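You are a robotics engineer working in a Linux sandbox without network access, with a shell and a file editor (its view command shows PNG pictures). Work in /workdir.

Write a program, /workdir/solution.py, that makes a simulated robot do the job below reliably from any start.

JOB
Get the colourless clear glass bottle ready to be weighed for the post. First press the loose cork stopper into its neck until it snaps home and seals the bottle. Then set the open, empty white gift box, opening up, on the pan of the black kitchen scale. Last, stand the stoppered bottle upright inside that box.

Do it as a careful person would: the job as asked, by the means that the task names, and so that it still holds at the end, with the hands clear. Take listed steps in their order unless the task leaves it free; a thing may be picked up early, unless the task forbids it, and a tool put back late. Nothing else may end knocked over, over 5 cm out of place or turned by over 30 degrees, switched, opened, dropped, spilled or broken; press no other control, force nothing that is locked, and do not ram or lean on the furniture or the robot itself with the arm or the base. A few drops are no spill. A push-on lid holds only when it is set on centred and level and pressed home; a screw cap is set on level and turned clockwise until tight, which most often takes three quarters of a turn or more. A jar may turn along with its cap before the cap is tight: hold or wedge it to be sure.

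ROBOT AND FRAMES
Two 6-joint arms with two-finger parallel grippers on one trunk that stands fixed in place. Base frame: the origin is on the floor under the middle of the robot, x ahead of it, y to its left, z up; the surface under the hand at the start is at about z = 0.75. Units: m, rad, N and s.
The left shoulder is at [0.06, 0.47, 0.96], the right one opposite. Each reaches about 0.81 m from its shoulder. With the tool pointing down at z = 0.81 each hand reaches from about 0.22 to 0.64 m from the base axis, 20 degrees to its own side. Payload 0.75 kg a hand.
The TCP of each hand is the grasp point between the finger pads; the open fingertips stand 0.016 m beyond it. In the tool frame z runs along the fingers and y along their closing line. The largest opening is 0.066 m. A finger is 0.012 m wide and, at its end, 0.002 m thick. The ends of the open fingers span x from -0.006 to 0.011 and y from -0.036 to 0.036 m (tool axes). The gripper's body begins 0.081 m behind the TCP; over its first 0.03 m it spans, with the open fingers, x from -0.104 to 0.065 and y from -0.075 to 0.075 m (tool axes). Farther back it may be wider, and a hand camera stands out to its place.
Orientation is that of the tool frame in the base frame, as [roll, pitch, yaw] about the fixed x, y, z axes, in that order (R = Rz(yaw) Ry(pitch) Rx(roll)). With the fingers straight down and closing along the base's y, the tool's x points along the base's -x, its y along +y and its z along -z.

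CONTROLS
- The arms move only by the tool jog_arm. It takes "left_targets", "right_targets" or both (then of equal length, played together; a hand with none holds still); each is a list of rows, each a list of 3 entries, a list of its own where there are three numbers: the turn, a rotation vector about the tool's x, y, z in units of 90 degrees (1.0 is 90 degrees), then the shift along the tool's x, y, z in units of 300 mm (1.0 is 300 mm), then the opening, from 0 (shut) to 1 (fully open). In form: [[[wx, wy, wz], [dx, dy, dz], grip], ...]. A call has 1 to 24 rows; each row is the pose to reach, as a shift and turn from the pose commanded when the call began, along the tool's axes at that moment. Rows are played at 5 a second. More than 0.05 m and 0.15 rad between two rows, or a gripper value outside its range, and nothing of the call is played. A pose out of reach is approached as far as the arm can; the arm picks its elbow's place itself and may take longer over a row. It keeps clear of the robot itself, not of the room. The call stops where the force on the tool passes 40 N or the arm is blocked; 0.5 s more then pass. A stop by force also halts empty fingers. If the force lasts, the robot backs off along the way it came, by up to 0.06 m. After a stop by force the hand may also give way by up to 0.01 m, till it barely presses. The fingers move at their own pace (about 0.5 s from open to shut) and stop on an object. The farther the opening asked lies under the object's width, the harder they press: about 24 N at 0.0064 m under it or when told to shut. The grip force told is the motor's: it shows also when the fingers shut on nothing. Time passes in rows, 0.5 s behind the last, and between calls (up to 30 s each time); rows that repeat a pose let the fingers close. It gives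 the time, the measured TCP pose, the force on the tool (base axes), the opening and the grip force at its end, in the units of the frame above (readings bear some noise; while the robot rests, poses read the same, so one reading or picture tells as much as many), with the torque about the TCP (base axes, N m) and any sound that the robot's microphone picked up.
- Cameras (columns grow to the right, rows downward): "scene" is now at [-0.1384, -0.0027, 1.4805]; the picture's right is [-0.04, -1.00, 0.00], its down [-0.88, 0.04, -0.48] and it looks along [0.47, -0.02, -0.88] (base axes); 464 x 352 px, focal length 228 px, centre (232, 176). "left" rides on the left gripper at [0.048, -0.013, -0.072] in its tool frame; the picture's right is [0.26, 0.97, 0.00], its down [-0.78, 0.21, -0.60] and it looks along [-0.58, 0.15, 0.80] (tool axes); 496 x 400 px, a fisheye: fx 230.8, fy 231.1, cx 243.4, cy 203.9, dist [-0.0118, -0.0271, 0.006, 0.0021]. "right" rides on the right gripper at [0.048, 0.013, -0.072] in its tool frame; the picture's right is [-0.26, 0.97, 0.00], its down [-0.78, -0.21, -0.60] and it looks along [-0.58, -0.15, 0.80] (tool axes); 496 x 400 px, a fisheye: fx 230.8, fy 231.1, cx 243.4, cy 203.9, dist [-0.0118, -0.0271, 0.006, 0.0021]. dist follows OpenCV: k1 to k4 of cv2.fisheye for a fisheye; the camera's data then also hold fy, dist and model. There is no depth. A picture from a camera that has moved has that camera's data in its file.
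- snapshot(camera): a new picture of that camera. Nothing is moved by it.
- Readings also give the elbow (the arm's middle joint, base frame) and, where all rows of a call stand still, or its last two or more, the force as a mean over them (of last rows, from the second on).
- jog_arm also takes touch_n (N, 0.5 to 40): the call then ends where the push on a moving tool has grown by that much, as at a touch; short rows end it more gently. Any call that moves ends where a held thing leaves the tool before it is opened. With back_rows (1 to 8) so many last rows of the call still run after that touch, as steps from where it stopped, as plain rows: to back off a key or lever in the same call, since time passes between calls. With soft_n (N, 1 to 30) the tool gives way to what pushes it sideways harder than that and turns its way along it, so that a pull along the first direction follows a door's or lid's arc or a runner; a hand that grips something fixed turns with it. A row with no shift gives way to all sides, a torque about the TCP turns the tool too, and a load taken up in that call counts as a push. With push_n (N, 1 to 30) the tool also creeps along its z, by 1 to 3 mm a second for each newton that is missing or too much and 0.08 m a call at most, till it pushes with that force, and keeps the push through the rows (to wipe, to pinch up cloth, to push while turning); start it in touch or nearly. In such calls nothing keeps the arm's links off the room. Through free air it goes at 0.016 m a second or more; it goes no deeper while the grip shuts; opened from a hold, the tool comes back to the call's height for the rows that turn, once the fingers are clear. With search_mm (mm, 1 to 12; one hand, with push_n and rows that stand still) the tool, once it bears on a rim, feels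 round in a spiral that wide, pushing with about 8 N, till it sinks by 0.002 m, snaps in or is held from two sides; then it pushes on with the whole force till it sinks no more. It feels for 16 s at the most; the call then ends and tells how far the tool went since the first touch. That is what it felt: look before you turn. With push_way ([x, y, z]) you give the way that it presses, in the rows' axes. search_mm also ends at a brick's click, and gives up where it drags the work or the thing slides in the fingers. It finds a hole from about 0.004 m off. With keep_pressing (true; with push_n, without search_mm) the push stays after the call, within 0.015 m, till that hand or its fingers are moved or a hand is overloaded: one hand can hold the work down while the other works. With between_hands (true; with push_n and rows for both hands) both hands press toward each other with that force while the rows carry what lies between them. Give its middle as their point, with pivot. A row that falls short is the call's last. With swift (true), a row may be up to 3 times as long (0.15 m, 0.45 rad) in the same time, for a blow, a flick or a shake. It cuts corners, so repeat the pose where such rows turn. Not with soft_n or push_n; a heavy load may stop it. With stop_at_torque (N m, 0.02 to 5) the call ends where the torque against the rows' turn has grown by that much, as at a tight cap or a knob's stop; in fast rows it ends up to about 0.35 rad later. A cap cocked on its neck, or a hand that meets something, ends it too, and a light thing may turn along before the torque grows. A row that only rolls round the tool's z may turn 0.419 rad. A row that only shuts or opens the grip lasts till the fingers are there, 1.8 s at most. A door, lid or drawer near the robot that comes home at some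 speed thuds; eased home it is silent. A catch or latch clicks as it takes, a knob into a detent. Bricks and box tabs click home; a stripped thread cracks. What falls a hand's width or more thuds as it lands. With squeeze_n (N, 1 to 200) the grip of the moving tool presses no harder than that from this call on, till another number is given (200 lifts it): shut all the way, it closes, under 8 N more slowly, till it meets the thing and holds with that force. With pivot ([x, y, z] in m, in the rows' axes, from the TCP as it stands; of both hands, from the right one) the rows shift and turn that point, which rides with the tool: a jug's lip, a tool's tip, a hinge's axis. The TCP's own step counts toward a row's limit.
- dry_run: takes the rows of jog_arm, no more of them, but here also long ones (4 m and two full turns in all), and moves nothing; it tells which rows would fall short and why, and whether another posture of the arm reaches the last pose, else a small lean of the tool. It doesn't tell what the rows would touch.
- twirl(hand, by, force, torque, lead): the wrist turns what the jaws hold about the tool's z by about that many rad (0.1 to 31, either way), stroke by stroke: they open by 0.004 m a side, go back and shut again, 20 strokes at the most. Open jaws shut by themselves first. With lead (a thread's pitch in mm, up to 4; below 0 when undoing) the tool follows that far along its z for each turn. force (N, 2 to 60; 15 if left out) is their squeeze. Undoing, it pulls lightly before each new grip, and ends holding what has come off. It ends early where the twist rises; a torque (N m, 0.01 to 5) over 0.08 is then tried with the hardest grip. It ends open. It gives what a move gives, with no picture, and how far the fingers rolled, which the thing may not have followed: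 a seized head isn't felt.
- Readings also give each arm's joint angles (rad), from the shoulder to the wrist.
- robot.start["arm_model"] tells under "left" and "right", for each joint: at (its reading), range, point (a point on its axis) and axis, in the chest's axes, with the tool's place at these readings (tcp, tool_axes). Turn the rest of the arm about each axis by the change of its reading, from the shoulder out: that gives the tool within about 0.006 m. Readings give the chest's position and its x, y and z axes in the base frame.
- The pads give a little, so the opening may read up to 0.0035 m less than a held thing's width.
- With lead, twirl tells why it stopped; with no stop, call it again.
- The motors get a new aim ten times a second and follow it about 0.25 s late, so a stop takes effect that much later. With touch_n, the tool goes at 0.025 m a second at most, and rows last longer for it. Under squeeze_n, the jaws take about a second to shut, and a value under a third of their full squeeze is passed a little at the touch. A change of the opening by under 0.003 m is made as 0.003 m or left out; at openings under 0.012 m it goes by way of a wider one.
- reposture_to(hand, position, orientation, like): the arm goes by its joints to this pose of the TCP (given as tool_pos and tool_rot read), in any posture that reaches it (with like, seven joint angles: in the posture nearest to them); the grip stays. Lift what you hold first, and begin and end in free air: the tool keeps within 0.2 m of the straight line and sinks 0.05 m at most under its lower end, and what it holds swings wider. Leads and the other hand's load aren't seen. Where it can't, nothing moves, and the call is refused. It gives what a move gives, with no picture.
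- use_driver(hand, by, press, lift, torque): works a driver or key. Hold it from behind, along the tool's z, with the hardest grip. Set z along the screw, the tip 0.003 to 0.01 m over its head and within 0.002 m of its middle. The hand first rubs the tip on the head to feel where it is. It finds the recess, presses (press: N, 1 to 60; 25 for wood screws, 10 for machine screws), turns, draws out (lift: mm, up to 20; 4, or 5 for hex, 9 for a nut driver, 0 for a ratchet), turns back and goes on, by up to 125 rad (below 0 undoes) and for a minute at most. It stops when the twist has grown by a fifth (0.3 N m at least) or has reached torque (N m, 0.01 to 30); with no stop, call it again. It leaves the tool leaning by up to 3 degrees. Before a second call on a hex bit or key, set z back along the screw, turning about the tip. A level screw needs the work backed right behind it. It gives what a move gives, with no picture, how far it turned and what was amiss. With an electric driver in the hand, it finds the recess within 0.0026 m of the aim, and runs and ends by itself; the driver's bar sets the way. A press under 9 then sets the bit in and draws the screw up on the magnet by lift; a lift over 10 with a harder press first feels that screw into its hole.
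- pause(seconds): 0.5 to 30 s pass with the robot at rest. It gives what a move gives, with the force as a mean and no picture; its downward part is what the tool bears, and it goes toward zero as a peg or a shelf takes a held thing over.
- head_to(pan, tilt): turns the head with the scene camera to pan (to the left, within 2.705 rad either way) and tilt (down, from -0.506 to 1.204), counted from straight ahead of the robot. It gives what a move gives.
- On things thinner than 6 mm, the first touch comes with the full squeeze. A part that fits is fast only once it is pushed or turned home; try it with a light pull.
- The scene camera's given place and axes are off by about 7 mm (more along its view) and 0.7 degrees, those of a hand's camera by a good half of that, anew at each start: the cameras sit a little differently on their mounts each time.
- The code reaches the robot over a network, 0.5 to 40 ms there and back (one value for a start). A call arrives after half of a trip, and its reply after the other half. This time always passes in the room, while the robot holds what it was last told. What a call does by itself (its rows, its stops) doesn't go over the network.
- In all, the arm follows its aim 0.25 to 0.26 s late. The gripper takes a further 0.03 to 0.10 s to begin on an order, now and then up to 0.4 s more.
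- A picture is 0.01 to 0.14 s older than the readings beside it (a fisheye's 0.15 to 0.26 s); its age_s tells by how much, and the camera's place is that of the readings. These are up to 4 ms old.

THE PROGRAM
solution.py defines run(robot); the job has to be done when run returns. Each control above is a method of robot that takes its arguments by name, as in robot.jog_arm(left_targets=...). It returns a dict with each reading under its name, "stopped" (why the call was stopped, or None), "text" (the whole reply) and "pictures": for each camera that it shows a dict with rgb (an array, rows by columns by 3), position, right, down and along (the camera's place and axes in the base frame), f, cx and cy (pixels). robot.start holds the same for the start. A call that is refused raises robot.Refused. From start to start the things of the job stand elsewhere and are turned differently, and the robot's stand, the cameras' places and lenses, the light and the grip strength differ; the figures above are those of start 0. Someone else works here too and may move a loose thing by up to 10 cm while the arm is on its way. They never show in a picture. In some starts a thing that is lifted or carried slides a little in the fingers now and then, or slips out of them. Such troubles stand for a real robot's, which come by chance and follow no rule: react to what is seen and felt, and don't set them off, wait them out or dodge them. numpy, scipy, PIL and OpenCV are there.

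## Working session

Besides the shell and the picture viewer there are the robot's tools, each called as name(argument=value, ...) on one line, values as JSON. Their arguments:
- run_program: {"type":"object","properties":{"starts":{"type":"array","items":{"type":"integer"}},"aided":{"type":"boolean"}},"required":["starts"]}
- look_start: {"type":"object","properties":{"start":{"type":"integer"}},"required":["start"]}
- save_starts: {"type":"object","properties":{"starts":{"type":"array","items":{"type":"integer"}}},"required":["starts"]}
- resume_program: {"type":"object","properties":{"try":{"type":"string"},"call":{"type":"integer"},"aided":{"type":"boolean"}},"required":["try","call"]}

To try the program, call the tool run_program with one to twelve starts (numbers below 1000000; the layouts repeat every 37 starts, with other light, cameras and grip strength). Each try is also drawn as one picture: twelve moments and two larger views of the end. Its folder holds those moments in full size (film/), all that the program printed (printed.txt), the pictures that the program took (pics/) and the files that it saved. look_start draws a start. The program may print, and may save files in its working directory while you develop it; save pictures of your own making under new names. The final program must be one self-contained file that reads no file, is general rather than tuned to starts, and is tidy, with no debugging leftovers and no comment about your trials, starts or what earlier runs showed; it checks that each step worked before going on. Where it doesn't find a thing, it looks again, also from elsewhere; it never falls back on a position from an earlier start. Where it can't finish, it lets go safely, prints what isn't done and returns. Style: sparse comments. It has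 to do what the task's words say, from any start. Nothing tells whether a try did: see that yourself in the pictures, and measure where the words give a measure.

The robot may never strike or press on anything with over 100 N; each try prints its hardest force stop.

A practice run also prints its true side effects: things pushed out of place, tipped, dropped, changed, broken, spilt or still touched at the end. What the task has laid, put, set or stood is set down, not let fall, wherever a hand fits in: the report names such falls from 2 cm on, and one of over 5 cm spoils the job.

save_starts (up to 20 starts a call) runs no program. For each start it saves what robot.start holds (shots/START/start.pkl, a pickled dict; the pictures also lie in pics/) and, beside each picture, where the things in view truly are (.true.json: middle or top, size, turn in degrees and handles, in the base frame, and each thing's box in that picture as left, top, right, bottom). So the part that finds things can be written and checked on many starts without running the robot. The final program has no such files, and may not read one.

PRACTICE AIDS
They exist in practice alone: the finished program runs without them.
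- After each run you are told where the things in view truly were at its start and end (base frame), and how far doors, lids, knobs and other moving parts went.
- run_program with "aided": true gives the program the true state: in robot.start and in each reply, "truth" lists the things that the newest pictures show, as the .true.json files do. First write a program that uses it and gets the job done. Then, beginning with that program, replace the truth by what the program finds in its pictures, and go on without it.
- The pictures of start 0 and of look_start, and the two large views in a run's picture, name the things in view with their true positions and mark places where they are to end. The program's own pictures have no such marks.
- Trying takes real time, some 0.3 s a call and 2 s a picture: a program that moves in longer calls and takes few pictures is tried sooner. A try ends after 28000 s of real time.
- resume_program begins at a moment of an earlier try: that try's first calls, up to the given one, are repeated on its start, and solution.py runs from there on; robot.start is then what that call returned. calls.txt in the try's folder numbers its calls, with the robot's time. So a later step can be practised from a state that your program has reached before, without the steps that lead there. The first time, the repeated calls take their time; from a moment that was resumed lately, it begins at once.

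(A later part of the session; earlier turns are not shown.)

```bash
cd /workdir && cat src/30_things.py
```

```text
# Outlines. Each gives, for an eye in the thing's frame, points on the edges that it sees and their directions.

def line(a, b, count):
    return np.stack([np.linspace(a, b, 2 * count + 1)[1::2], np.tile(unit(np.subtract(b, a)), (count, 1))])


def arc(eye, radius, height, side, count, span=1.5, rounding=0.0):
    """The near (1) or far (-1) side of a level circle; rounded, it bulges up (above 0) or down (below 0)."""
    radial = turn_z(np.arctan2(eye[1], eye[0]) + np.linspace(-span, span, count))[:, :, 0] * side
    points, along = (radius - abs(rounding)) * radial + (height - rounding) * Z, np.cross(Z, radial)
    out = unit(np.cross(along, points - eye))
    out *= np.sign((out * (radial + np.sign(rounding) * Z)).sum(1))[:, None]
    return np.stack([points + abs(rounding) * out, along])


def flanks(eye, radius, low, high, count):
    spread = np.arccos(min(1.0, radius / length(eye[:2])))
    ends = radius * turn_z(np.arctan2(eye[1], eye[0]) + np.array([-spread, spread]))[:, :, 0]
    return np.hstack([line(end + low * Z, end + high * Z, count) for end in ends])


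def block_outline(eye, size, low, high):
    parts = []
    for axis, side in itertools.product((0, 1), (-1, 1)):
        middle, half = side * np.eye(3)[axis] * size[axis] / 2, np.eye(3)[1 - axis] * size[1 - axis] * 0.42
        for height in (low, high) if side * eye[axis] > size[axis] / 2 else (high,):
            parts.append(line(middle - half + height * Z, middle + half + height * Z, 10))
    return np.hstack(parts)


def upright_edges(eye, width, rounding, low, high, count):
    corners = (width / 2 - rounding) * combinations((-1, 1), (-1, 1), (0,)).T
    across = unit(np.cross(Z, corners - eye))
    order = np.argsort(across @ eye)
    ends = [corners[i] + side * rounding * across[i] for i, side in ((order[0], -1), (order[-1], 1))]
    return np.hstack([line(end + low * Z, end + high * Z, count) for end in ends])


def scale_outline(eye):
    return block_outline(eye, SCALE_SIZE, 0.002, SCALE_HEIGHT)


def box_outline(eye):
    return np.hstack([block_outline(eye, [BOX_WIDTH] * 2, 0, BOX_HEIGHT), upright_edges(eye, BOX_WIDTH, 0, 0, BOX_HEIGHT, 5)])


def bottle_outline(eye):
    return np.hstack([upright_edges(eye, BOTTLE_WIDTH, 0.005, 0.005, 0.18, 24), flanks(eye, 0.0135, 0.225, 0.257, 6),
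                      arc(eye, 0.0151, BOTTLE_HEIGHT - 0.001, -1, 8), arc(eye, 0.016, BOTTLE_HEIGHT - 0.0164, 1, 6)])


def collar_outline(eye):
    return np.hstack([arc(eye, 0.015, BOTTLE_HEIGHT - 0.0125, 1, 16), arc(eye, 0.016, BOTTLE_HEIGHT - 0.0164, 1, 16)])


def neck_outline(eye):
    rings = [(0.0112, 0.0003, 1), (0.0156, 0.0012, 1), (0.0105, 0.0004, -1), (0.0151, 0.0009, -1), (0.011, 0.0095, -1)]
    return np.hstack([collar_outline(eye)] + [arc(eye, r, BOTTLE_HEIGHT - below, side, 16) for r, below, side in rings])


def head_outline(eye, under):
    top = under + CORK_HEAD
    return np.hstack([arc(eye, HEAD_RADIUS, top, -np.sign(eye[2] - top), 24, rounding=0.002),
                      arc(eye, HEAD_RADIUS, under, np.sign(eye[2] - under), 24, rounding=-0.0014),
                      flanks(eye, HEAD_RADIUS, under + 0.002, top - 0.002, 5)])


def cork_outline(eye):
    under = CORK_HEIGHT - CORK_HEAD
    shank = np.hstack([arc(eye, SHANK_RADIUS, 0, np.sign(eye[2]), 20, rounding=-0.002),
                       flanks(eye, SHANK_RADIUS, 0.002, under, 10)])
    rays = eye - shank[0]
    at_head = shank[0] + rays * (under - shank[0, :, 2:]) / rays[:, 2:]
    return np.hstack([head_outline(eye, under), shank[:, (length(at_head[:, :2]) > HEAD_RADIUS) | (eye[2] < under)]])


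def corked_outline(eye):
    return np.hstack([head_outline(eye, BOTTLE_HEIGHT), arc(eye, 0.016, BOTTLE_HEIGHT - 0.0164, 1, 10)])


def fit(outline, pose, views, shift=0.003, rise=0.002, yaw=0.0, lean=0.0, masked=True):
    """Move an outline, which may be off by about so much, onto the pictures' edges: its pose and its score."""
    spread = np.array([lean, lean, yaw, shift, shift, rise])

    def moved(amounts):
        return pose @ make_pose(turn(amounts[..., :3] * spread[:3]), amounts[..., 3:] * spread[3:])

    rng, offsets, gone = np.random.default_rng(0), np.arange(-120, 121) / 4, np.zeros(6)
    for reach, blur in ((1.0, 1.5), (0.4, 0.6), (0.15, 0.1)):
        tables, levers = [], []
        for view in views:
            points, along = outline((np.linalg.inv(pose) @ view.pose)[:3, 3])
            pixels = view.project(transform(moved(1e-3 * np.eye(7, 6, -1)), points))
            normals = unit(view.project(transform(pose, points + 1e-4 * along)) - pixels[0])[:, ::-1] * [1, -1]
            seen = view.sees(transform(pose, points)) | (not masked)
            tables.append(view.edges(pixels[0][:, None] + offsets[:, None] * normals[:, None], normals[:, None])[seen])
            levers.append((4e3 * (pixels[1:] - pixels[0]) * normals).sum(2).T[seen])
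        tables, levers = np.concatenate(tables), np.concatenate(levers)
        if len(tables) < 15:
            return pose, np.nan
        tables = cv2.GaussianBlur(tables, (41, 1), 4 * blur)
        mean, covariance = np.zeros(6), np.eye(6) * reach ** 2
        for count in (2000, 600, 400, 400, 400):
            trials = rng.multivariate_normal(mean, covariance, count)
            columns = np.clip(trials @ levers.T + 120.5, 0, 240).astype(int)
            scores = tables[np.arange(len(tables)), columns].mean(1) - 0.005 * ((gone + trials) ** 2).sum(1)
            best = trials[np.argsort(-scores)[:24]]
            mean, covariance = best[:8].mean(0), 1.5 * np.cov(best.T)
        pose, gone = moved(mean), gone + mean
    return pose, scores.max()


# Finding things: likely places in a plan view that all pictures vote on, each tried with the thing's outline.

def plan_view(views, height):
    """The median of all pictures on a level plane: brightness, and green and blue over red, against the table's."""
    points = np.dstack([GRID, np.full(GRID.shape[:2], height)])
    seen = np.array([view.sees(points) for view in views])
    layers = np.sort(np.where(seen[..., None], [sample(view.rgb, view.project(points)) for view in views], 255), axis=0)
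    count = seen.sum(0)
    colour = np.take_along_axis(layers, np.array([(count - 1) // 2, count // 2])[..., None], 0).mean(0) + 1
    tones = np.dstack([colour[..., 0], colour[..., 1:] / colour[..., :1]])
    table = np.median(tones[count > 0], axis=0)
    tones[count == 0] = table
    return tones[..., 0] / table[0], tones[..., 1] - table[1], tones[..., 2] - table[2]


def patches(mask, size, height, count):
    """Poses of the rectangles, or with one size the discs, that the mask fills best without running over."""
    reach = int(length(size) / 2 / CELL) + 10
    cells = np.moveaxis(np.mgrid[-reach:reach + 1, -reach:reach + 1], 0, -1) * CELL
    yaws, scores = np.radians(range(0, 180, 6) if len(size) == 2 else [0]), []
    for yaw in yaws:
        extent = np.abs(cells @ turn_z(yaw)[:2, :2]) if len(size) == 2 else length(cells)[..., None]
        beyond = (extent - np.divide(size, 2)).max(2)
        inside, around = beyond < -0.002, (beyond > 0.004) & (beyond < 0.014)
        scores.append(cv2.filter2D(np.float32(mask), -1, inside / inside.sum() - around / around.sum()))
    best, yaws, found = np.max(scores, axis=0), yaws[np.argmax(scores, axis=0)], []
    for _ in range(count):
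        cell = np.unravel_index(best.argmax(), best.shape)
        found.append(make_pose(turn_z(yaws[cell]), [*GRID[cell], height]))
        best[length(GRID - GRID[cell]) < 0.6 * size[-1]] = -1
    return found


def ramp(values, low, high):
    return np.clip((values - low) / (high - low), 0, 1)


def best_fit(outline, poses, views, **spread):
    best, most = None, FOUND
    for pose in poses:
        pose, score = fit(outline, pose, views, **spread)
        if score > 0.2:
            pose, score = fit(outline, pose, views, **spread)
        if score > most:
            best, most = pose, score
    return best


def find_scale(views):
    """The scale's x points from its display to its pan."""
    light, _, blue = plan_view(views, TABLE + SCALE_HEIGHT)
    places = patches(ramp(light, 0.8, 0.5) * ramp(blue, 0.15, 0.3), SCALE_SIZE, TABLE, 3)
    places += patches(ramp(blue, 0.15, 0.3), SCALE_SIZE, TABLE, 3)
    scale = best_fit(scale_outline, places, views, shift=0.005, yaw=0.05)
    if scale is not None:
        local = (GRID - scale[:2, 3]) @ scale[:2, :2]
        ends = [np.percentile(light[(np.abs(local - [x, 0]) < [0.012, 0.03]).all(2)], 40) for x in (-0.085, 0.085)]
        return upright(scale, yaw_of(scale) + np.pi * np.argmax(ends))
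    return None


def find_box(views):
    places = []
    for floor in (TABLE, TABLE + SCALE_HEIGHT):
        light, _, blue = plan_view(views, floor + BOX_HEIGHT)
        places += patches(ramp(light, 0.45, 0.7) * ramp(blue, 0.15, 0.35), [BOX_WIDTH] * 2, floor, 3)
    return best_fit(box_outline, places, views, shift=0.004, rise=0.004, yaw=0.06, lean=0.05)


def find_bottle(views):
    """Its thick foot looks dark from all sides."""
    light, _, blue = plan_view(views, TABLE + 0.008)
    places = patches(ramp(light, 0.9, 0.55) * ramp(blue, 0.5, 0.3), [BOTTLE_WIDTH] * 2, TABLE, 8)
    places = [upright(place, yaw_of(place) + more) for place in places for more in (0, np.pi / 4)]
    return best_fit(bottle_outline, places, views, shift=0.006, rise=0.001, yaw=0.25)


def find_cork(views):
    """It may stand, or lie on its side after a fall."""
    _, green, blue = plan_view(views, TABLE + CORK_HEIGHT)
    places = patches(ramp(green, 0.02, 0.1) * ramp(blue - green, 0.1, 0.02), [2 * HEAD_RADIUS], TABLE, 8)
    return best_fit(cork_outline, places, views, rise=0.001)
```

```bash
cd /workdir && cat src/40_motion.py
```

```text
# Clearance. An arm is a set of balls; an obstacle is a post (x, y, radius, top).

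def arm_balls(hand, pose, q, opening=FULL_OPENING):
    balls = [[0.048, -0.013 * SIDE[hand], -0.078, 0.02], [-0.075, 0, -0.105, 0.036], [-0.045, 0, -0.135, 0.03],
             [0, 0, -0.105, 0.04], [0, 0, -0.15, 0.04], [0, 0, -0.2, 0.06]]
    for side in (-1, 1):
        balls.append([0, 0.048 * side, -0.105, 0.04])
        balls += [[0.002, side * (opening / 2 + out), z, radius] for out, z, radius in
                  ((0, 0.008, 0.008), (0.003, -0.015, 0.012), (0.01, -0.04, 0.018), (0.018, -0.065, 0.024))]
    balls = np.array(balls)
    forearm = np.linspace(backed(pose, HAND_LENGTH)[..., :3, 3], elbow_of(hand, q), 7, axis=-2)
    return np.concatenate([transform(pose, balls[:, :3]), forearm], -2), np.r_[balls[:, 3], np.full(7, 0.052)]


def outside(aside, above):
    return np.where((aside > 0) & (above > 0), np.hypot(aside, above), np.maximum(aside, above))


def clearance(hand, pose, posts, opening=FULL_OPENING, other_arm=None, slack=0.0):
    """Least distance of the arm from the obstacles; -1 where it cannot take the pose."""
    q = inverse(hand, pose)
    centres, radii = arm_balls(hand, pose, q, opening)
    room = outside(centres[..., 0] - STAND_FRONT, centres[..., 2] - STAND_TOP)
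    for x, y, radius, top in posts:
        room = np.minimum(room, outside(length(centres[..., :2] - [x, y]) - radius, centres[..., 2] - top))
    for centre, radius in zip(*other_arm or ()):
        room = np.minimum(room, length(centres - centre) - radius - 0.01)
    possible = ((q > JOINT_MIN - 2 * slack) & (q < JOINT_MAX + slack)).all(-1)
    return np.where(possible & (centres[..., 2] - radii > TABLE).all(-1), (room - radii).min(-1), -1.0)


class Rig:
    """The robot, moved and read in the calibrated frame."""

    def __init__(self, robot):
        self.robot, self.reading = robot, robot.start
        self.calibration = Calibration()
        self.commanded = {hand: self.read_pose(hand) for hand in HANDS}
        self.opening = dict.fromkeys(HANDS, FULL_OPENING)
        self.free = {}
        self.heard = ""

    def read_pose(self, hand):
        rotation = Rotation.from_euler("xyz", self.reading[f"{hand}_tool_rot"]).as_matrix()
        return make_pose(rotation, self.reading[f"{hand}_tool_pos"])

    def joints(self, hand):
        return np.delete(self.reading[f"{hand}_joint angles"], 2) * np.where([1, 0, 0, 1, 0, 1], -SIDE[hand], 1)

    def tool(self, hand):
        return self.calibration.correction(hand, self.joints(hand)) @ self.read_pose(hand)

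    def width(self, hand):
        return self.reading[f"{hand}_gripper_width"]

    def push(self, hand):
        return self.reading[f"{hand}_contact_force"][2]

    def look(self, camera):
        picture = self.robot.snapshot(camera=camera)["pictures"][camera]
        view = View(camera, picture, self.read_pose(camera) if camera in HANDS else None)
        view.pose = self.calibration.camera_pose(view)
        view.free = self.free.get(camera, view.free)
        return view

    def play(self, hand, poses, hold=0, **options):
        """Command these poses, given as the motors read them, one a row."""
        poses = poses + poses[-1:] * hold
        for first in range(0, len(poses), 24):
            part = poses[first:first + 24]
            steps = np.linalg.inv(self.commanded[hand]) @ np.array(part)
            rows = [[(turn_vector(step[:3, :3]) / (np.pi / 2)).tolist(), (step[:3, 3] / 0.3).tolist(),
                     self.opening[hand] / FULL_OPENING] for step in steps]
            self.reading = self.robot.jog_arm(**{f"{hand}_targets": rows}, **options)
            self.commanded[hand] = part[-1]
            self.heard += self.reading["text"]
            if self.reading["stopped"] or "out of reach" in self.reading["text"]:
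                self.commanded[hand] = self.read_pose(hand)
                raise Trouble(f"the {hand} arm was stopped ({self.reading['stopped'] or 'out of reach'})")

    def grip(self, hand, opening, **options):
        self.opening[hand] = opening
        self.play(hand, [self.commanded[hand]], hold=2, **options)

    def glide(self, hand, pose, step=0.02, hold=0):
        """Move straight, keeping the lead that the command has over the soft joints."""
        now, goal, command = self.read_pose(hand), self.calibration.as_read(hand, pose), self.commanded[hand]
        twist = turn(turn_vector(goal[:3, :3] @ now[:3, :3].T))
        aim = make_pose(twist @ command[:3, :3], (command + goal - now)[:3, 3])
        self.play(hand, straight(command, aim, step), hold)

    def reach(self, hand, pose, step=0.012, within=0.003):
        for _ in range(5):
            self.glide(hand, pose, step)
            if gap(self.tool(hand), pose)[0] < within:
                break

    def bend(self, hand, *changes):
        """Change the command of the three big joints."""
        rows = inverse(hand, self.commanded[hand]) + np.pad(changes, ((1, 0), (0, 3)))
        self.play(hand, [pose for a, b in zip(rows, rows[1:]) for pose in by_joints(hand, a, b)])

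    def levers(self, hand, point):
        """How a point of the tool moves with each of the three big joints."""
        places = transform(forward(hand, self.joints(hand) + 1e-4 * np.eye(4, 6, -1)), point)[:, 0]
        return (places[1:] - places[0]).T / 1e-4

    def lower(self, hand, drop, play=0.0):
        """Move by the shoulder alone, so that friction keeps the other joints where they are."""
        angle = play - drop / self.levers(hand, np.zeros(3))[2, 1]
        self.bend(hand, *np.linspace(0, [0, angle, 0], 2 + int(abs(angle) / 0.015))[1:])

    def lift(self, hand, rise):
        self.lower(hand, -rise, -SHOULDER_PLAY)

    def miss(self, hand, point, goal):
        """How far beside the goal `lower` would take a point of the tool, and its height over the goal."""
        offset, way = transform(self.tool(hand), point)[0] - goal, self.levers(hand, point)[:, 1]
        return length(offset - way * offset[2] / way[2]), offset[2]

    def settle(self, hand, point, goal, within=0.001):
        """Bring a point of the tool to the goal by small hops, which free the joints from their friction."""
        for count in range(14):
            error = goal - transform(self.tool(hand), point)[0]
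            if count and self.miss(hand, point, goal)[0] < within * (1 + count / 14) and abs(error[2]) < 0.0015:
                break
            change = np.linalg.solve(self.levers(hand, point), error * (0.6 if length(error) < 0.003 else 0.9))
            self.bend(hand, change + HOP, change + HOP, change, change)

    def travel(self, hand, pose, posts):
        """Go by the joints, round the obstacles."""
        other = OTHER[hand]
        other_arm = arm_balls(other, self.tool(other), self.joints(other))
        ends = start, goal = np.array([self.joints(hand), inverse(hand, self.calibration.as_read(hand, pose))])

        def room(q):
            tool = self.calibration.correction(hand, q) @ forward(hand, q)
            return np.minimum(clearance(hand, tool, posts, self.width(hand), other_arm, slack=0.15),
                              tool[..., 2, 3] - TABLE - 0.06)

        def clear(a, b):
            path = np.linspace(a, b, 3 + int(np.abs((b - a) * [3, 3, 3, 1, 1, 1]).max() / 0.1))[1:]
            away = gap(forward(hand, path)[:, None], forward(hand, ends))[0]
            return (room(path) > np.minimum(0.04, (at_ends - 0.004 + 0.15 * away).min(1))).all()

        at_ends = np.maximum(room(ends), [-0.05, 0.005])
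        rng = np.random.default_rng(0)
        vias = start + rng.random((4000, 1)) * (goal - start) + rng.normal(0, 0.7, (4000, 6)) * rng.random((4000, 1))
        vias = vias[room(vias) > 0.02]
        for via in vias[np.argsort(length((vias[:, None] - ends) * [2, 2, 2, 1, 1, 0.5]).sum(1))]:
            if clear(start, via) and clear(via, goal):
                path = by_joints(hand, start, via) + by_joints(hand, via, goal)
                return self.play(hand, straight(self.commanded[hand], path[0], 0.045) + path[1:], hold=3)
        raise Trouble(f"there is no clear way for the {hand} arm")

    def park(self, hand, posts):
        if max(gap(self.tool(hand), survey_pose(hand, SURVEY[-1]))) > 0.05:
            self.travel(hand, survey_pose(hand, SURVEY[-1]), posts)

    def survey(self):
        """Pictures of the table from all round."""
        for hand in HANDS:
            self.park(hand, ANYTHING)
        views = []
        for hand, stop in itertools.product(HANDS, SURVEY):
            self.travel(hand, survey_pose(hand, stop), ANYTHING)
            views.append(self.look(hand))
        return views + [self.look("scene")]

    def calibrate(self, views):
        tips = {}
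        for hand in HANDS:
            self.free[hand], tips[hand] = find_fingers([view for view in views if view.camera == hand])
        for view in views:
            view.free = self.free.get(view.camera, view.free)
        self.calibration, agreement = calibrate(views, tips)
        for view in views:
            view.pose = self.calibration.camera_pose(view)
        if agreement < 0.5:
            raise Trouble("the cameras' pictures do not agree")


def survey_pose(hand, stop):
    x, y, z, heading, tilt, roll = stop
    side = SIDE[hand]
    return hand_pose(np.array([x, side * y, z]), *np.radians([side * heading, tilt, side * roll]))
```

```bash
cd /workdir && cat src/50_plans.py
```

```text
# Choice of hand and grasp. A thing's pose has its origin under its middle; a grasp is the tool's pose in that frame.

def bottle_posts(bottle):
    x, y, z = bottle[:3, 3]
    return [(x, y, 0.04, z + SHOULDER_HEIGHT), (x, y, 0.018, z + BOTTLE_HEIGHT + 0.02)]


def box_posts(box):
    return [(box[0, 3], box[1, 3], 0.07, box[2, 3] + BOX_HEIGHT)]


def upright(pose, yaw, height=None):
    return make_pose(turn_z(yaw), [pose[0, 3], pose[1, 3], pose[2, 3] if height is None else height])


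def strain(hand, pose, posts, opening=FULL_OPENING, margin=0.012):
    """The cost of a pose for being near obstacles or the end of the arm's reach."""
    room, q = clearance(hand, pose, posts, opening), inverse(hand, pose)
    return (np.where(room > margin, 0.04 / np.clip(room, margin, 0.04), np.inf)
            + 2 * np.maximum(0, 0.95 - q[..., 2]) + 2 * np.maximum(0, 0.5 - q[..., 4]))


def path_is_clear(hand, poses, posts, opening, margin=0.012):
    path = np.array([pose for a, b in zip(poses, poses[1:]) for pose in straight(a, b, 0.03)])
    return clearance(hand, path, posts, opening).min() > margin and np.abs(np.diff(inverse(hand, path), axis=0)).max() < 0.6


def cheapest(options):
    return [option[1:] for option in sorted(options, key=lambda option: option[0]) if option[0] < np.inf]


def over_neck(hand, bottle, height, tilt, aside=0.0, depth=0.0):
    return hand_pose(bottle[:3, 3] + (BOTTLE_HEIGHT + height) * Z, outward(hand, bottle) + aside, tilt, depth=depth)


def plan_cork(cork, bottle, posts):
    """The hand, a grasp across the cork's head, and the angle between the fingers and the cork."""
    lying = cork[2, 2] < 0.7
    heading, tilt = np.radians(combinations(range(0, 360, 180 if lying else 10), range(15, 95, 5)))
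    grasps = hand_pose((CORK_HEIGHT - CORK_HEAD / 2) * Z, heading, tilt, depth=-0.006)
    options = []
    for hand in HANDS:
        cost = (2 * np.abs(tilt - 0.35) + 0.2 * np.abs(inverse(hand, cork @ grasps)[:, 5])
                + sum(strain(hand, backed(cork @ grasps, back), posts, margin=0.008) for back in (0, 0.04, 0.08)) / 2
                + strain(hand, over_neck(hand, bottle, 0.04, tilt), []))
        options += zip(cost, [hand] * len(cost), grasps, tilt)
    for option in cheapest(options):
        return option
    raise Trouble("neither hand can get at the cork")


def box_waypoint(box, goal, bottle):
    """Where the box passes on its way to the goal, round the bottle."""
    ends = np.array([box[:2, 3], goal[:2, 3]])
    vias = ends[0] + combinations(*[np.linspace(-0.2, 0.2, 21)] * 2).T
    room = length(np.linspace(vias[:, None], ends, 20) - bottle[:2, 3]).min((0, 2))
    needed = min(0.135, length(ends - bottle[:2, 3]).min() - 0.002)
    cost = length(vias[:, None] - ends) @ [1.1, 1] + 100 * np.maximum(0, needed - room)
    return vias[np.argmin(cost + (vias[:, 0] < STAND_FRONT + 0.085))]


def plan_box(box, goal, bottle, clutter):
    """The hand, a pinch on one wall of the box, and the box's way to above the goal; or None."""
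    posts, height, via = bottle_posts(bottle), TABLE + BOX_LIFT, box_waypoint(box, goal, bottle)
    quarter, wall, along, tilt, skew = combinations(range(4), (-1, 1), (0, -0.022), np.radians(range(0, 61, 10)),
                                                    np.radians(range(-120, 121, 15)))
    points = np.stack([along, wall * (BOX_WIDTH - BOX_WALL) / 2, 0 * wall + BOX_HEIGHT - 0.014], -1)
    grasps = make_pose(turn_z(quarter * np.pi / 2), 0 * Z) @ hand_pose(points, 0.0, tilt)
    spins = wrapped(yaw_of(goal) - yaw_of(box), np.pi / 2) + skew
    crowding = 40 * np.maximum(0, 0.05 - clutter((box @ grasps)[:, :2, 3]))
    options = []
    for hand in HANDS:
        cost = (1.4 * np.abs(tilt - 0.2) - 20 * along + 0.25 * np.abs(spins) + 2 * np.abs(wrapped(skew, np.pi / 2))
                + crowding + strain(hand, box @ grasps, posts, PINCH_OPENING)
                + strain(hand, upright(goal, yaw_of(box) + spins) @ grasps, posts, PINCH_OPENING))
        options += zip(cost, [hand] * len(cost), grasps, spins)
    for hand, grasp, spin in cheapest(options):
        end = upright(goal, yaw_of(box) + spin, height)
        way = [upright(box, yaw_of(box), height), make_pose(turn_z(yaw_of(box)), [*via, height]), end]
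        poses = np.array([shifted(box, 0.08 * Z), box, *way, shifted(end, -BOX_LIFT * Z), shifted(end, 0.05 * Z)])
        if path_is_clear(hand, poses @ grasp, posts, PINCH_OPENING):
            return hand, grasp, way
    return None


def plan_relay(box, pan, bottle, clutter):
    """A move of the box to a free spot from where a hand can take it on to the pan."""
    spots = box[:2, 3] + combinations(*[np.linspace(-0.21, 0.21, 15)] * 2).T
    on_pan = np.abs((spots - pan[:2, 3]) @ pan[:2, :2] + [PAN_OFFSET, 0])
    spots = spots[(clutter(spots) > 0.07) & (length(spots - bottle[:2, 3]) > 0.125) & (spots[:, 0] > STAND_FRONT + 0.1)
                  & (outside(*(on_pan - SCALE_SIZE / 2).T) > 0.075)]
    options = [(length(spot - SHOULDER[hand][:2]) + 0.5 * length(spot - box[:2, 3]), hand, make_pose(np.eye(3), [*spot, TABLE]))
               for spot in spots for hand in HANDS if SIDE[hand] * (pan - box)[1, 3] > 0]
    for hand, spot in cheapest(options):
        plan = plan_box(box, upright(spot, outward(hand, spot)), bottle, clutter)
        if plan and plan_box(upright(spot, yaw_of(plan[2][-1])), pan, bottle, clutter):
            return plan
    raise Trouble("neither hand can bring the box to the scale")


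def plan_bottle(bottle, box):
    """The hand, a grasp of the bottle's neck, and the bottle's pose in the box, as square to it as may be."""
    tilt, aside, end_aside = np.radians(combinations(range(20, 90, 10), range(-45, 46, 15), range(-40, 41, 5)))
    options = []
    for hand in HANDS:
        heading = outward(hand, bottle) + aside - yaw_of(bottle)
        grasps = hand_pose(NECK_GRIP_HEIGHT * Z, heading, tilt, depth=0.004)
        ends = upright(box, outward(hand, box) + end_aside - heading, box[2, 3] + BOX_WALL)
        cost = (np.abs(tilt - 0.87) + 0.4 * (np.abs(aside) + np.abs(end_aside))
                + 2 * np.abs(wrapped(yaw_of(ends) - yaw_of(box), np.pi / 2))
                + strain(hand, bottle @ grasps, []) + strain(hand, ends @ grasps, []))
        options += zip(cost, [hand] * len(cost), grasps, ends)
    for hand, grasp, end in cheapest(options):
        way = np.array([bottle, shifted(bottle, 0.11 * Z), shifted(end, 0.09 * Z), end]) @ grasp
        if path_is_clear(hand, [backed(way[0], 0.08), *way, backed(way[-1], 0.08)], box_posts(box), FULL_OPENING):
            return hand, grasp, end
    raise Trouble("neither hand can bring the bottle to the box")
```

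```bash
cd /workdir && cat dev/e4.py dev/wrap.py dev/data.py
```

```text
CK,BO,BX,PN='clear gift bottle stopper','clear gift bottle','gift box','kitchen scale pan_top'
def tp(n):
    t=DEV.T[n]
    if n==PN: return make_pose(turn_z(np.radians(t['yaw']+90)),t['top'])
    return make_pose(turn_z(np.radians(t['yaw'])),np.array(t['centre'])-Z*{CK:.0145,BO:.138,BX:.026}[n])
def run(robot):
    rig=Rig(robot); r=np.radians
    rig.reading=robot.head_to(pan=0.0,tilt=0.95)
    rig.calibrate(rig.survey())
    T=DEV.T; O=np.zeros(3); clutter=lambda p:np.full(len(p),1.0)
    posts=lambda:bottle_posts(tp(BO))+box_posts(tp(BX))
    def st(h,tag,look=False,names=(CK,BO)):
        if look: rig.look(h if look is True else look)
        note(tag,rig.tool(h)[:3,3],'ld',np.round((rig.commanded[h]-rig.read_pose(h))[:3,3]*1e3).astype(int),'F',np.round(rig.reading[h+'_contact_force']).astype(int),rig.width(h),*([(T[n]['centre'],T[n]['tilt']) for n in names] if look else []))
    for _ in range(4):
        c=tp(CK); h,g,tilt=plan_cork(c,tp(BO),posts()); note('plan',h,np.degrees(tilt))
        rig.travel(h,backed(c@g,0.08),posts()); st(h,'cork8',True)
        if gap(c,tp(CK))[0]>0.003: note('MOVED'); continue
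        rig.glide(h,backed(c@g,0.04),hold=2); st(h,'cork4',True)
        if gap(c,tp(CK))[0]>0.003: note('MOVED'); rig.glide(h,backed(c@g,0.09)); continue
        rig.glide(h,backed(c@g,0.003),0.01); rig.settle(h,O,(c@g)[:3,3]); st(h,'cork0',True)
        if gap(c,tp(CK))[0]>0.003: note('MOVED'); rig.glide(h,backed(c@g,0.09)); continue
        break
    rig.grip(h,0); st(h,'held',True); held=np.linalg.inv(rig.tool(h))@tp(CK); tip=held[:3,3]
    rig.lift(h,0.01); rig.glide(h,backed(rig.tool(h),0.08),hold=2); st(h,'lifted',True)
    def H(dz,aside=0):
        P=over_neck(h,tp(BO),0,tilt,aside); return shifted(P,tp(BO)[:3,3]+(BOTTLE_HEIGHT+dz)*Z-transform(P,tip)[0])
    for a in (-35,35,0): rig.travel(h,H(0.045,r(a)),posts()); st(h,'neck',True)
    b=tp(BO); o=OTHER[h]; d=turn_z(outward(o,b))[:,0]
    rig.travel(o,hand_pose(b[:3,3]+0.29*Z-0.13*d,outward(o,b),r(50)),posts())
    rig.glide(h,H(0.022),hold=2); st(h,'hover22',True)
    rig.glide(h,H(0.009),0.01); st(h,'hover9')
    L=rig.levers(h,tip)[:,1]; neck=tp(BO)[:3,3]+BOTTLE_HEIGHT*Z
    for k in range(5):
        rig.look(h); tip=transform(np.linalg.inv(rig.tool(h)),tp(CK)[:3,3])[0]
        rig.settle(h,tip,neck+0.004*L/L[2],0.0006); st(h,'hover',True)
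        if k==0: rig.look(o)
        for i in range(3): rig.lower(h,0.003); st(h,'down',True)
        if rig.miss(h,tip,neck)[1]<-0.002: break
        note('MISS'); rig.lift(h,0.005); rig.lower(h,-0.004,SHOULDER_PLAY)
    rig.lower(h,0.005); st(h,'down',True); rig.look(o)
    rig.grip(h,0.045); st(h,'open',True)
    rig.lift(h,0.015); rig.glide(h,shifted(rig.tool(h),0.03*Z),hold=2); st(h,'up',True); rig.look(o)
    b=tp(BO); top=T[CK]['foot_top_z'][1]
    for t in range(0,50,5):
        P=over_neck(h,b,top-1.027+0.025,r(t),depth=-0.016)
        if clearance(h,P,[])>0: break
    note('tilt',t); rig.glide(h,P,hold=2); st(h,'above',True); rig.grip(h,0.012); tip=np.array([0.0025,0,0.016]); goal=np.r_[b[:2,3],top+0.006]
    rig.glide(h,shifted(P,-0.016*Z),0.01); rig.settle(h,tip,goal); st(h,'prepress',True); rig.heard=''
    for i in range(24):
        e=goal-transform(rig.tool(h),tip)[0]; e[2]=-0.002; e[:2]*=0.7
        rig.bend(h,np.linalg.solve(rig.levers(h,tip),e)); st(h,'press',i%3==2)
        if 'snap' in rig.heard: break
    st(h,'pressed',o)
    rig.play(h,straight(rig.commanded[h],rig.read_pose(h),0.01)); st(h,'relax')
    rig.lift(h,0.015); rig.grip(h,FULL_OPENING); rig.glide(h,over_neck(h,b,0.05,r(30)),hold=2); st(h,'after',True); rig.look(o)
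    for k in (o,h): rig.park(k,posts())
    rig.look('scene')
    N=(BX,BO)
    for _ in range(4):
        x=tp(BX); P=tp(PN)
        if x[2,3]>0.76: break
        p=plan_box(x,P,tp(BO),clutter); floor=P[2,3] if p else TABLE
        h,g,way=p or plan_relay(x,P,tp(BO),clutter); note(h,g[:3,2],[w[:2,3] for w in way])
        rig.travel(h,shifted(x@g,0.08*Z),posts()); st(h,'box8',True,N)
        if gap(x,tp(BX))[0]>0.003: note('MOVED'); rig.park(h,posts()); continue
        rig.opening[h]=PINCH_OPENING; rig.reach(h,shifted(x@g,0.04*Z)); st(h,'box4',True,N)
        if gap(x,tp(BX))[0]>0.003: note('MOVED'); rig.opening[h]=FULL_OPENING; rig.glide(h,shifted(x@g,0.1*Z)); rig.park(h,posts()); continue
        rig.reach(h,x@g); st(h,'box0',True,N)
        rig.grip(h,0,squeeze_n=12); st(h,'boxheld',True,N); g=np.linalg.inv(x)@rig.tool(h); rig.lift(h,0.008)
        for w in way: rig.glide(h,w@g,0.015,hold=1); st(h,'carry',True,N)
        rig.look('scene'); E=upright(way[-1],yaw_of(way[-1]),floor)@g
        rig.reach(h,shifted(E,0.007*Z)); st(h,'low',True,N)
        for i in range(3): rig.lower(h,0.003); st(h,'set',True,N)
        rig.grip(h,PINCH_OPENING); rig.lift(h,0.002); rig.glide(h,shifted(rig.tool(h),0.07*Z)); rig.grip(h,FULL_OPENING,squeeze_n=200); st(h,'boxset',True,N)
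        rig.park(h,posts()); rig.look('scene')
    for _ in range(4):
        b=tp(BO); x=tp(BX); h,g,end=plan_bottle(b,x); o=OTHER[h]; note(h,g[:3,2])
        rig.travel(h,shifted(backed(b@g,0.07),0.02*Z),posts()); st(h,'bot7',True,N)
        if gap(b,tp(BO))[0]>0.003: note('MOVED'); rig.park(h,posts()); continue
        rig.glide(h,backed(b@g,0.04),hold=2); st(h,'bot4',True,N)
        if gap(b,tp(BO))[0]>0.003: note('MOVED'); rig.glide(h,shifted(rig.tool(h),0.06*Z)); rig.park(h,posts()); continue
        rig.reach(h,b@g,within=0.002); st(h,'bot0',True,N)
        if gap(b,tp(BO))[0]>0.003: note('MOVED'); rig.glide(h,backed(b@g,0.07)); rig.park(h,posts()); continue
        break
    rig.grip(h,0); st(h,'botheld',True,N); g=np.linalg.inv(b)@rig.tool(h); N=(BO,CK)
    rig.lift(h,0.015); st(h,'lift',True,N)
    for dz in (0.03,0.1,0.1): rig.glide(h,shifted(b@g,dz*Z),0.012,hold=1); st(h,'lift',True,N)
    rig.look('scene'); rig.look(o)
    for _ in range(2): rig.glide(h,shifted(end@g,0.075*Z),0.012,hold=1); st(h,'over',True,N)
    rig.look('scene'); rig.look(o); note('box',x[:3,3])
    for dz in (0.045,0.025,0.012): rig.glide(h,shifted(end@g,dz*Z),0.008); st(h,'low',True,N)
    for i in range(8):
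        z=rig.tool(h)[2,3]; rig.lower(h,0.003); st(h,'set',True,N)
        if z-rig.tool(h)[2,3]<0.001 and i>2: break
    rig.grip(h,FULL_OPENING); st(h,'open',True,N)
    rig.lift(h,0.002); rig.glide(h,backed(rig.tool(h),0.08),0.012,hold=2); st(h,'back',True,N)
    rig.park(h,posts()); rig.look(h); rig.look(o); rig.look('scene')


import pickle, traceback, time
class Proxy:
    def __init__(s,robot):
        s.r=robot; s.start=robot.start; s.Refused=robot.Refused; s.log=[('start',{},robot.start)]; s.f=open('dev.txt','w'); s.T={}; s.note(robot.start)
    def note(s,o):
        for t in o.get('truth',[]): s.T[t['name']+('_top' if 'top' in t else '')]=t
    def say(s,*a): print(f'[{len(s.log)-1}]',*[np.round(x,4).tolist() if isinstance(x,(np.ndarray,float)) else x for x in a],file=s.f,flush=True)
    def __getattr__(s,name):
        def f(**k):
            o=getattr(s.r,name)(**k); s.log.append((name,k,o)); s.note(o)
            ex=[l for l in o['text'].split('\n') if not l.startswith(('left_','right_','chest','head','clock','taken')) and 'joints allow' not in l]
            if ex or o['stopped']: s.say('>>',ex,o['stopped'])
            return o
        return f
_run=run
def run(robot):
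    global DEV
    DEV=Proxy(robot)
    c0=calibrate
    def cal(v,t):
        t0=time.time(); r=c0(v,t); pickle.dump(r[0].__dict__,open('cal.pkl','wb')); DEV.say('calibrated',r[1],time.time()-t0); return r
    globals()['calibrate']=cal
    try: _run(DEV)
    except Exception: traceback.print_exc()
    finally: pickle.dump(DEV.log,open('log.pkl','wb'))
def note(*a): DEV.say(*a)
import pickle,re,glob,sys,time,os
for _f in 'src/10_geometry.py src/20_views.py dev/consts.py src/30_things.py src/40_motion.py src/50_plans.py'.split():
    if os.path.exists('/workdir/'+_f): exec(compile(open('/workdir/'+_f).read(),_f,'exec'))
np.set_printoptions(precision=1,suppress=True,linewidth=200)
NAMES={'cork':'clear gift bottle stopper','bottle':'clear gift bottle','box':'gift box','pan':'kitchen scale pan_top'}
def tpose(T,k):
    t=T.get(NAMES[k])
    if t is None: return None
    if k=='pan': return make_pose(turn_z(np.radians(t['yaw']+90)),t['top'])
    return make_pose(turn_z(np.radians(t.get('yaw',0))),np.array(t['centre'])-Z*{'cork':.0144,'bottle':.1384,'box':.026}[k])
def load(run):
    "views of a run; each has .n (call), .tag, .T (truth so far), .width"
    L=pickle.load(open(f'/workdir/runs/{run}/log.pkl','rb')); cal=Calibration(); cal.__dict__=pickle.load(open(f'/workdir/runs/{run}/cal.pkl','rb'))
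    tags={}
    for l in open(f'/workdir/runs/{run}/dev.txt'):
        m=re.match(r'\[(\d+)\] (\w+)',l)
        if m: tags.setdefault(int(m[1]),m[2])
    T={}; V=[]; last=None; tag='survey'
    for i,(n,k,o) in enumerate(L):
        for t in o.get('truth',[]): T[t['name']+('_top' if 'top' in t else '')]=t
        if 'left_tool_pos' in o: last=o
        if i in tags and tags[i]!='calibrated': tag=tags[i]
        if n=='snapshot':
            c=k['camera']; tool=None if c=='scene' else make_pose(Rotation.from_euler('xyz',last[c+'_tool_rot']).as_matrix(),last[c+'_tool_pos'])
            v=View(c,o['pictures'][c],tool); v.pose=cal.camera_pose(v); v.n=i; v.tag=tag; v.T=dict(T); v.run=run; v.reading=last
            if tool is not None: v.hand=cal.correction(c,v.joints)@tool
            V.append(v)
    for h in HANDS:
        free,_=find_fingers([v for v in V[:15] if v.camera==h])
        for v in V:
            if v.camera==h: v.free=free
    return V
def hide(v):
    for h in HANDS:
        if h!=v.camera:
            P=make_pose(Rotation.from_euler('xyz',v.reading[h+'_tool_rot']).as_matrix(),v.reading[h+'_tool_pos']); v.hide(*arm_balls(h,P,inverse(h,P)))
    return v
RUNS=[os.path.basename(os.path.dirname(f)) for f in sorted(glob.glob('/workdir/runs/*/cal.pkl'))]
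def crop(v,point,half,size=300,marks=(),img=None,label=None):
    c=v.project(np.asarray(point)); s=size/(2*half); M=np.array([[s,0,size/2-.5-s*c[0]],[0,s,size/2-.5-s*c[1]]])
    im=cv2.warpAffine(np.ascontiguousarray((v.rgb if img is None else img)[...,::-1]),M,(size,size),flags=cv2.INTER_CUBIC)
    for P,col in marks:
        for u in v.project(np.reshape(P,(-1,3))): cv2.circle(im,tuple(np.round((M@[*u,1])*8).astype(int).clip(-9999,9999).tolist()),8,col,-1,cv2.LINE_AA,3)
    cv2.putText(im,label or f'{v.run[9:]} {v.n} {v.tag}',(2,12),0,0.4,(0,255,255)); return im
def sheet(ims,cols,name='/workdir/v/m.png'):
    ims=list(ims)
    while len(ims)%cols: ims.append(ims[0]*0)
    cv2.imwrite(name,np.vstack([np.hstack(ims[i:i+cols]) for i in range(0,len(ims),cols)]))
```

```bash
cd /workdir && cut -c1-190 runs/008_start35/dev.txt | head -130; ls runs/008_start35
```

```text
[36] calibrated 0.6897 10.0622
[36] plan left 20.0
[38] cork8 [0.3682, 0.1962, 0.8607] ld [-3, 0, -6] F [2, -1, 7] 0.0659 ([0.37, 0.17, 0.764], 0) ([0.256, 0.067, 0.888], 0)
[40] cork4 [0.3657, 0.1851, 0.8149] ld [-1, -2, -4] F [-4, 4, 6] 0.0659 ([0.37, 0.17, 0.764], 0) ([0.256, 0.067, 0.888], 0)
[44] cork0 [0.3711, 0.1687, 0.7805] ld [-6, 3, -7] F [3, -1, 6] 0.0659 ([0.37, 0.17, 0.764], 0) ([0.256, 0.067, 0.888], 0)
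[46] held [0.3705, 0.1682, 0.7798] ld [-6, 3, -6] F [1, -2, 5] 0.0284 ([0.372, 0.17, 0.765], 1) ([0.256, 0.067, 0.888], 0)
[49] lifted [0.3673, 0.1926, 0.8631] ld [0, 0, 8] F [12, -9, -6] 0.0284 ([0.369, 0.194, 0.848], 1) ([0.256, 0.067, 0.888], 0)
[51] neck [0.2536, 0.0689, 1.1015] ld [0, -3, 0] F [-4, 6, -3] 0.0284 ([0.254, 0.07, 1.086], 0) ([0.256, 0.067, 0.888], 0)
[53] neck [0.2546, 0.0658, 1.102] ld [2, -1, -1] F [-4, 14, -9] 0.0284 ([0.252, 0.066, 1.086], 1) ([0.256, 0.067, 0.888], 0)
[55] neck [0.2557, 0.062, 1.0913] ld [-1, 3, 10] F [7, -18, 8] 0.0284 ([0.254, 0.063, 1.075], 1) ([0.256, 0.067, 0.888], 0)
[58] hover22 [0.2549, 0.0646, 1.0789] ld [-1, 3, 9] F [8, -16, 6] 0.0284 ([0.254, 0.066, 1.063], 1) ([0.256, 0.067, 0.888], 0)
[59] hover9 [0.2543, 0.0651, 1.0653] ld [-1, 2, 9] F [6, -16, 6] 0.0284
[65] hover [0.2569, 0.0663, 1.0621] ld [-1, -1, -6] F [2, -1, 6] 0.0284 ([0.256, 0.068, 1.046], 1) ([0.256, 0.067, 0.888], 0)
[68] down [0.2568, 0.066, 1.0597] ld [-1, -1, -6] F [1, -1, 6] 0.0284 ([0.256, 0.067, 1.044], 1) ([0.256, 0.067, 0.888], 0)
[70] down [0.2568, 0.0658, 1.056] ld [0, -1, -5] F [1, -1, 8] 0.0284 ([0.256, 0.067, 1.04], 1) ([0.256, 0.067, 0.888], 0)
[72] down [0.2572, 0.065, 1.053] ld [-1, -1, -5] F [0, 0, 5] 0.0284 ([0.256, 0.067, 1.037], 1) ([0.256, 0.067, 0.888], 0)
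[74] down [0.2573, 0.0648, 1.048] ld [0, -2, -5] F [0, 0, 5] 0.0284 ([0.256, 0.067, 1.032], 2) ([0.256, 0.067, 0.889], 0)
[77] open [0.2571, 0.0652, 1.0454] ld [0, -2, -3] F [-4, 9, -3] 0.0454 ([0.256, 0.067, 1.026], 0) ([0.256, 0.067, 0.888], 0)
[80] up [0.2557, 0.0665, 1.0884] ld [-1, 2, 13] F [1, 1, -8] 0.0454 ([0.256, 0.067, 1.026], 0) ([0.256, 0.067, 0.888], 0)
[81] tilt 0
[83] above [0.2539, 0.0677, 1.0956] ld [2, -1, -2] F [-9, 18, -11] 0.0454 ([0.256, 0.067, 1.026], 0) ([0.256, 0.067, 0.888], 0)
[88] prepress [0.2575, 0.0649, 1.0633] ld [-3, 0, -6] F [2, -1, 6] 0.0122 ([0.256, 0.067, 1.026], 0) ([0.256, 0.067, 0.888], 0)
[89] press [0.2562, 0.0645, 1.0608] ld [-2, 0, -6] F [1, -1, 5] 0.0122
[90] press [0.2561, 0.0643, 1.0584] ld [-1, 1, -5] F [-1, 0, 4] 0.0122
[92] press [0.2562, 0.0639, 1.0569] ld [0, 1, -6] F [5, -9, 13] 0.0126 ([0.256, 0.067, 1.026], 0) ([0.256, 0.067, 0.888], 0)
[93] press [0.2563, 0.064, 1.0568] ld [0, 2, -8] F [7, -16, 19] 0.0126
[94] press [0.2562, 0.064, 1.0568] ld [1, 2, -10] F [0, -3, 11] 0.0126
[96] press [0.2564, 0.064, 1.0568] ld [1, 2, -12] F [2, -7, 15] 0.0126 ([0.256, 0.067, 1.026], 0) ([0.256, 0.067, 0.889], 0)
[97] press [0.2565, 0.0643, 1.0567] ld [2, 3, -14] F [5, -15, 23] 0.0126
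[98] press [0.257, 0.0646, 1.0568] ld [2, 3, -16] F [-2, -2, 16] 0.0126
[100] press [0.2572, 0.0646, 1.0568] ld [2, 3, -18] F [5, -15, 27] 0.0126 ([0.256, 0.068, 1.026], 1) ([0.256, 0.067, 0.889], 0)
[101] press [0.2572, 0.0647, 1.0567] ld [2, 3, -20] F [2, -8, 22] 0.0126
[102] >> ['heard: snap'] None
[102] press [0.2571, 0.0649, 1.056] ld [2, 2, -21] F [2, -8, 25] 0.0126
[103] pressed [0.2571, 0.0649, 1.056] ld [2, 2, -21] F [2, -8, 25] 0.0126 ([0.257, 0.068, 1.025], 0) ([0.256, 0.067, 0.889], 0)
[104] relax [0.2568, 0.0649, 1.0562] ld [0, 0, 0] F [0, 0, 1] 0.0126
[108] after [0.2564, 0.0657, 1.0818] ld [-1, 2, 10] F [8, -15, 6] 0.0659 ([0.256, 0.067, 1.025], 0) ([0.256, 0.067, 0.888], 0)
[112] left [0.0, 0.6428, -0.766] [array([0.53 , 0.141]), array([0.53 , 0.141]), array([ 0.418, -0.13 ])]
[114] box8 [0.567, 0.176, 0.8686] ld [3, -1, 1] F [-16, 7, 4] 0.0659 ([0.53, 0.141, 0.776], 0) ([0.256, 0.067, 0.888], 0)
[120] box4 [0.5677, 0.1753, 0.8267] ld [3, 2, 7] F [-14, 4, 0] 0.0259 ([0.53, 0.141, 0.776], 0) ([0.256, 0.067, 0.888], 0)
[123] box0 [0.5713, 0.1743, 0.7909] ld [1, 2, -3] F [-4, 2, 4] 0.0259 ([0.53, 0.141, 0.776], 0) ([0.256, 0.067, 0.888], 0)
[125] boxheld [0.5724, 0.175, 0.7901] ld [0, 2, -2] F [-6, 1, 5] 0.0025 ([0.533, 0.143, 0.776], 0) ([0.256, 0.067, 0.888], 0)
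[128] carry [0.5729, 0.1761, 0.832] ld [6, -2, 27] F [-1, 0, -10] 0.0025 ([0.533, 0.143, 0.817], 1) ([0.256, 0.067, 0.888], 0)
[130] carry [0.5723, 0.1747, 0.8353] ld [6, -2, 27] F [3, -2, -8] 0.0025 ([0.533, 0.142, 0.82], 1) ([0.256, 0.067, 0.888], 0)
[132] carry [0.4702, -0.0978, 0.8586] ld [-2, -2, 3] F [-19, 23, 1] 0.0025 ([0.429, -0.128, 0.841], 3) ([0.256, 0.067, 0.888], 0)
[136] low [0.4617, -0.0996, 0.8157] ld [-2, 0, -1] F [4, -4, 4] 0.0025 ([0.42, -0.129, 0.799], 1) ([0.256, 0.067, 0.888], 0)
[138] set [0.4608, -0.0985, 0.811] ld [-2, 0, 1] F [5, -4, 3] 0.0025 ([0.419, -0.128, 0.795], 1) ([0.256, 0.067, 0.888], 0)
[140] set [0.4603, -0.0984, 0.8103] ld [-2, 0, -2] F [-1, 1, 4] 0.0025 ([0.418, -0.128, 0.794], 0) ([0.256, 0.067, 0.888], 0)
[142] set [0.4596, -0.0979, 0.8098] ld [-1, 0, -4] F [-17, 19, 4] 0.0025 ([0.418, -0.128, 0.794], 0) ([0.256, 0.067, 0.888], 0)
[147] boxset [0.4606, -0.0984, 0.8687] ld [1, -3, 30] F [4, -4, -6] 0.0659 ([0.417, -0.127, 0.794], 0) ([0.256, 0.067, 0.888], 0)
[149] right [-0.1766, 0.618, -0.766]
[151] bot7 [0.2415, 0.0256, 1.0771] ld [0, 3, -8] F [0, -1, 4] 0.0659 ([0.417, -0.127, 0.794], 0) ([0.256, 0.067, 0.888], 0)
[153] bot4 [0.2502, 0.0493, 1.0281] ld [-1, 1, -10] F [2, 2, 6] 0.0659 ([0.417, -0.127, 0.794], 0) ([0.256, 0.067, 0.888], 0)
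[156] bot0 [0.2577, 0.0731, 0.9954] ld [1, 2, -3] F [-6, -18, -3] 0.0659 ([0.417, -0.127, 0.794], 0) ([0.256, 0.067, 0.888], 0)
[158] botheld [0.2579, 0.0734, 0.9954] ld [0, 2, -3] F [-5, -15, 0] 0.0302 ([0.417, -0.127, 0.794], 0) ([0.256, 0.067, 0.889], 0)
[160] lift [0.257, 0.0729, 0.9954] ld [0, 0, 29] F [1, 2, -10] 0.0302 ([0.255, 0.067, 0.889], 0) ([0.255, 0.066, 1.025], 0)
[162] lift [0.2576, 0.0744, 1.0241] ld [0, -1, 31] F [0, 1, -14] 0.0302 ([0.256, 0.069, 0.918], 0) ([0.256, 0.068, 1.054], 0)
[164] lift [0.2596, 0.0758, 1.0979] ld [-1, -3, 28] F [0, -2, -13] 0.0302 ([0.259, 0.071, 0.991], 1) ([0.258, 0.069, 1.127], 1)
[166] lift [0.2592, 0.0756, 1.0993] ld [-2, -6, 24] F [9, 26, 4] 0.0302 ([0.258, 0.071, 0.992], 1) ([0.257, 0.068, 1.129], 1)
[170] over [0.4218, -0.1251, 1.097] ld [-2, -3, 19] F [13, 17, 3] 0.0302 ([0.419, -0.128, 0.989], 1) ([0.418, -0.13, 1.126], 1)
[172] over [0.4229, -0.1249, 1.0976] ld [-2, -1, 14] F [12, 13, 3] 0.0302 ([0.42, -0.128, 0.99], 1) ([0.419, -0.13, 1.126], 1)
[174] box [0.417, -0.127, 0.768]
[176] low [0.4202, -0.1246, 1.0694] ld [0, 1, 6] F [7, 9, 3] 0.0302 ([0.417, -0.127, 0.962], 1) ([0.416, -0.13, 1.098], 1)
[178] low [0.4209, -0.1254, 1.0513] ld [1, 3, -3] F [0, 2, 4] 0.0302 ([0.42, -0.127, 0.944], 2) ([0.417, -0.13, 1.08], 2)
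[180] low [0.4229, -0.1212, 1.0288] ld [0, 1, -3] F [1, 1, 4] 0.0302 ([0.419, -0.125, 0.921], 0) ([0.419, -0.126, 1.057], 0)
[182] set [0.4229, -0.1218, 1.024] ld [1, 2, -1] F [-4, -6, -4] 0.0302 ([0.419, -0.126, 0.916], 0) ([0.419, -0.126, 1.052], 0)
[184] set [0.4229, -0.1214, 1.0213] ld [1, 2, -2] F [-2, -1, 2] 0.0302 ([0.419, -0.126, 0.914], 1) ([0.42, -0.125, 1.05], 1)
[186] set [0.4233, -0.1212, 1.0184] ld [1, 2, -2] F [-6, -7, -3] 0.0302 ([0.418, -0.126, 0.911], 1) ([0.42, -0.125, 1.047], 1)
[188] set [0.4236, -0.1213, 1.0184] ld [1, 2, -5] F [-2, -2, 4] 0.0302 ([0.418, -0.126, 0.911], 1) ([0.42, -0.125, 1.047], 1)
[190] open [0.4228, -0.1204, 1.0182] ld [1, 1, -4] F [-8, -8, -2] 0.0659 ([0.417, -0.128, 0.91], 0) ([0.417, -0.128, 1.047], 0)
[193] back [0.3818, -0.1478, 1.0847] ld [-1, -1, 8] F [6, 6, -2] 0.0659 ([0.417, -0.128, 0.91], 0) ([0.417, -0.128, 1.047], 0)
cal.pkl
calls.txt
dev.txt
film
film.png
log.pkl
pics
printed.txt
solution.py
```

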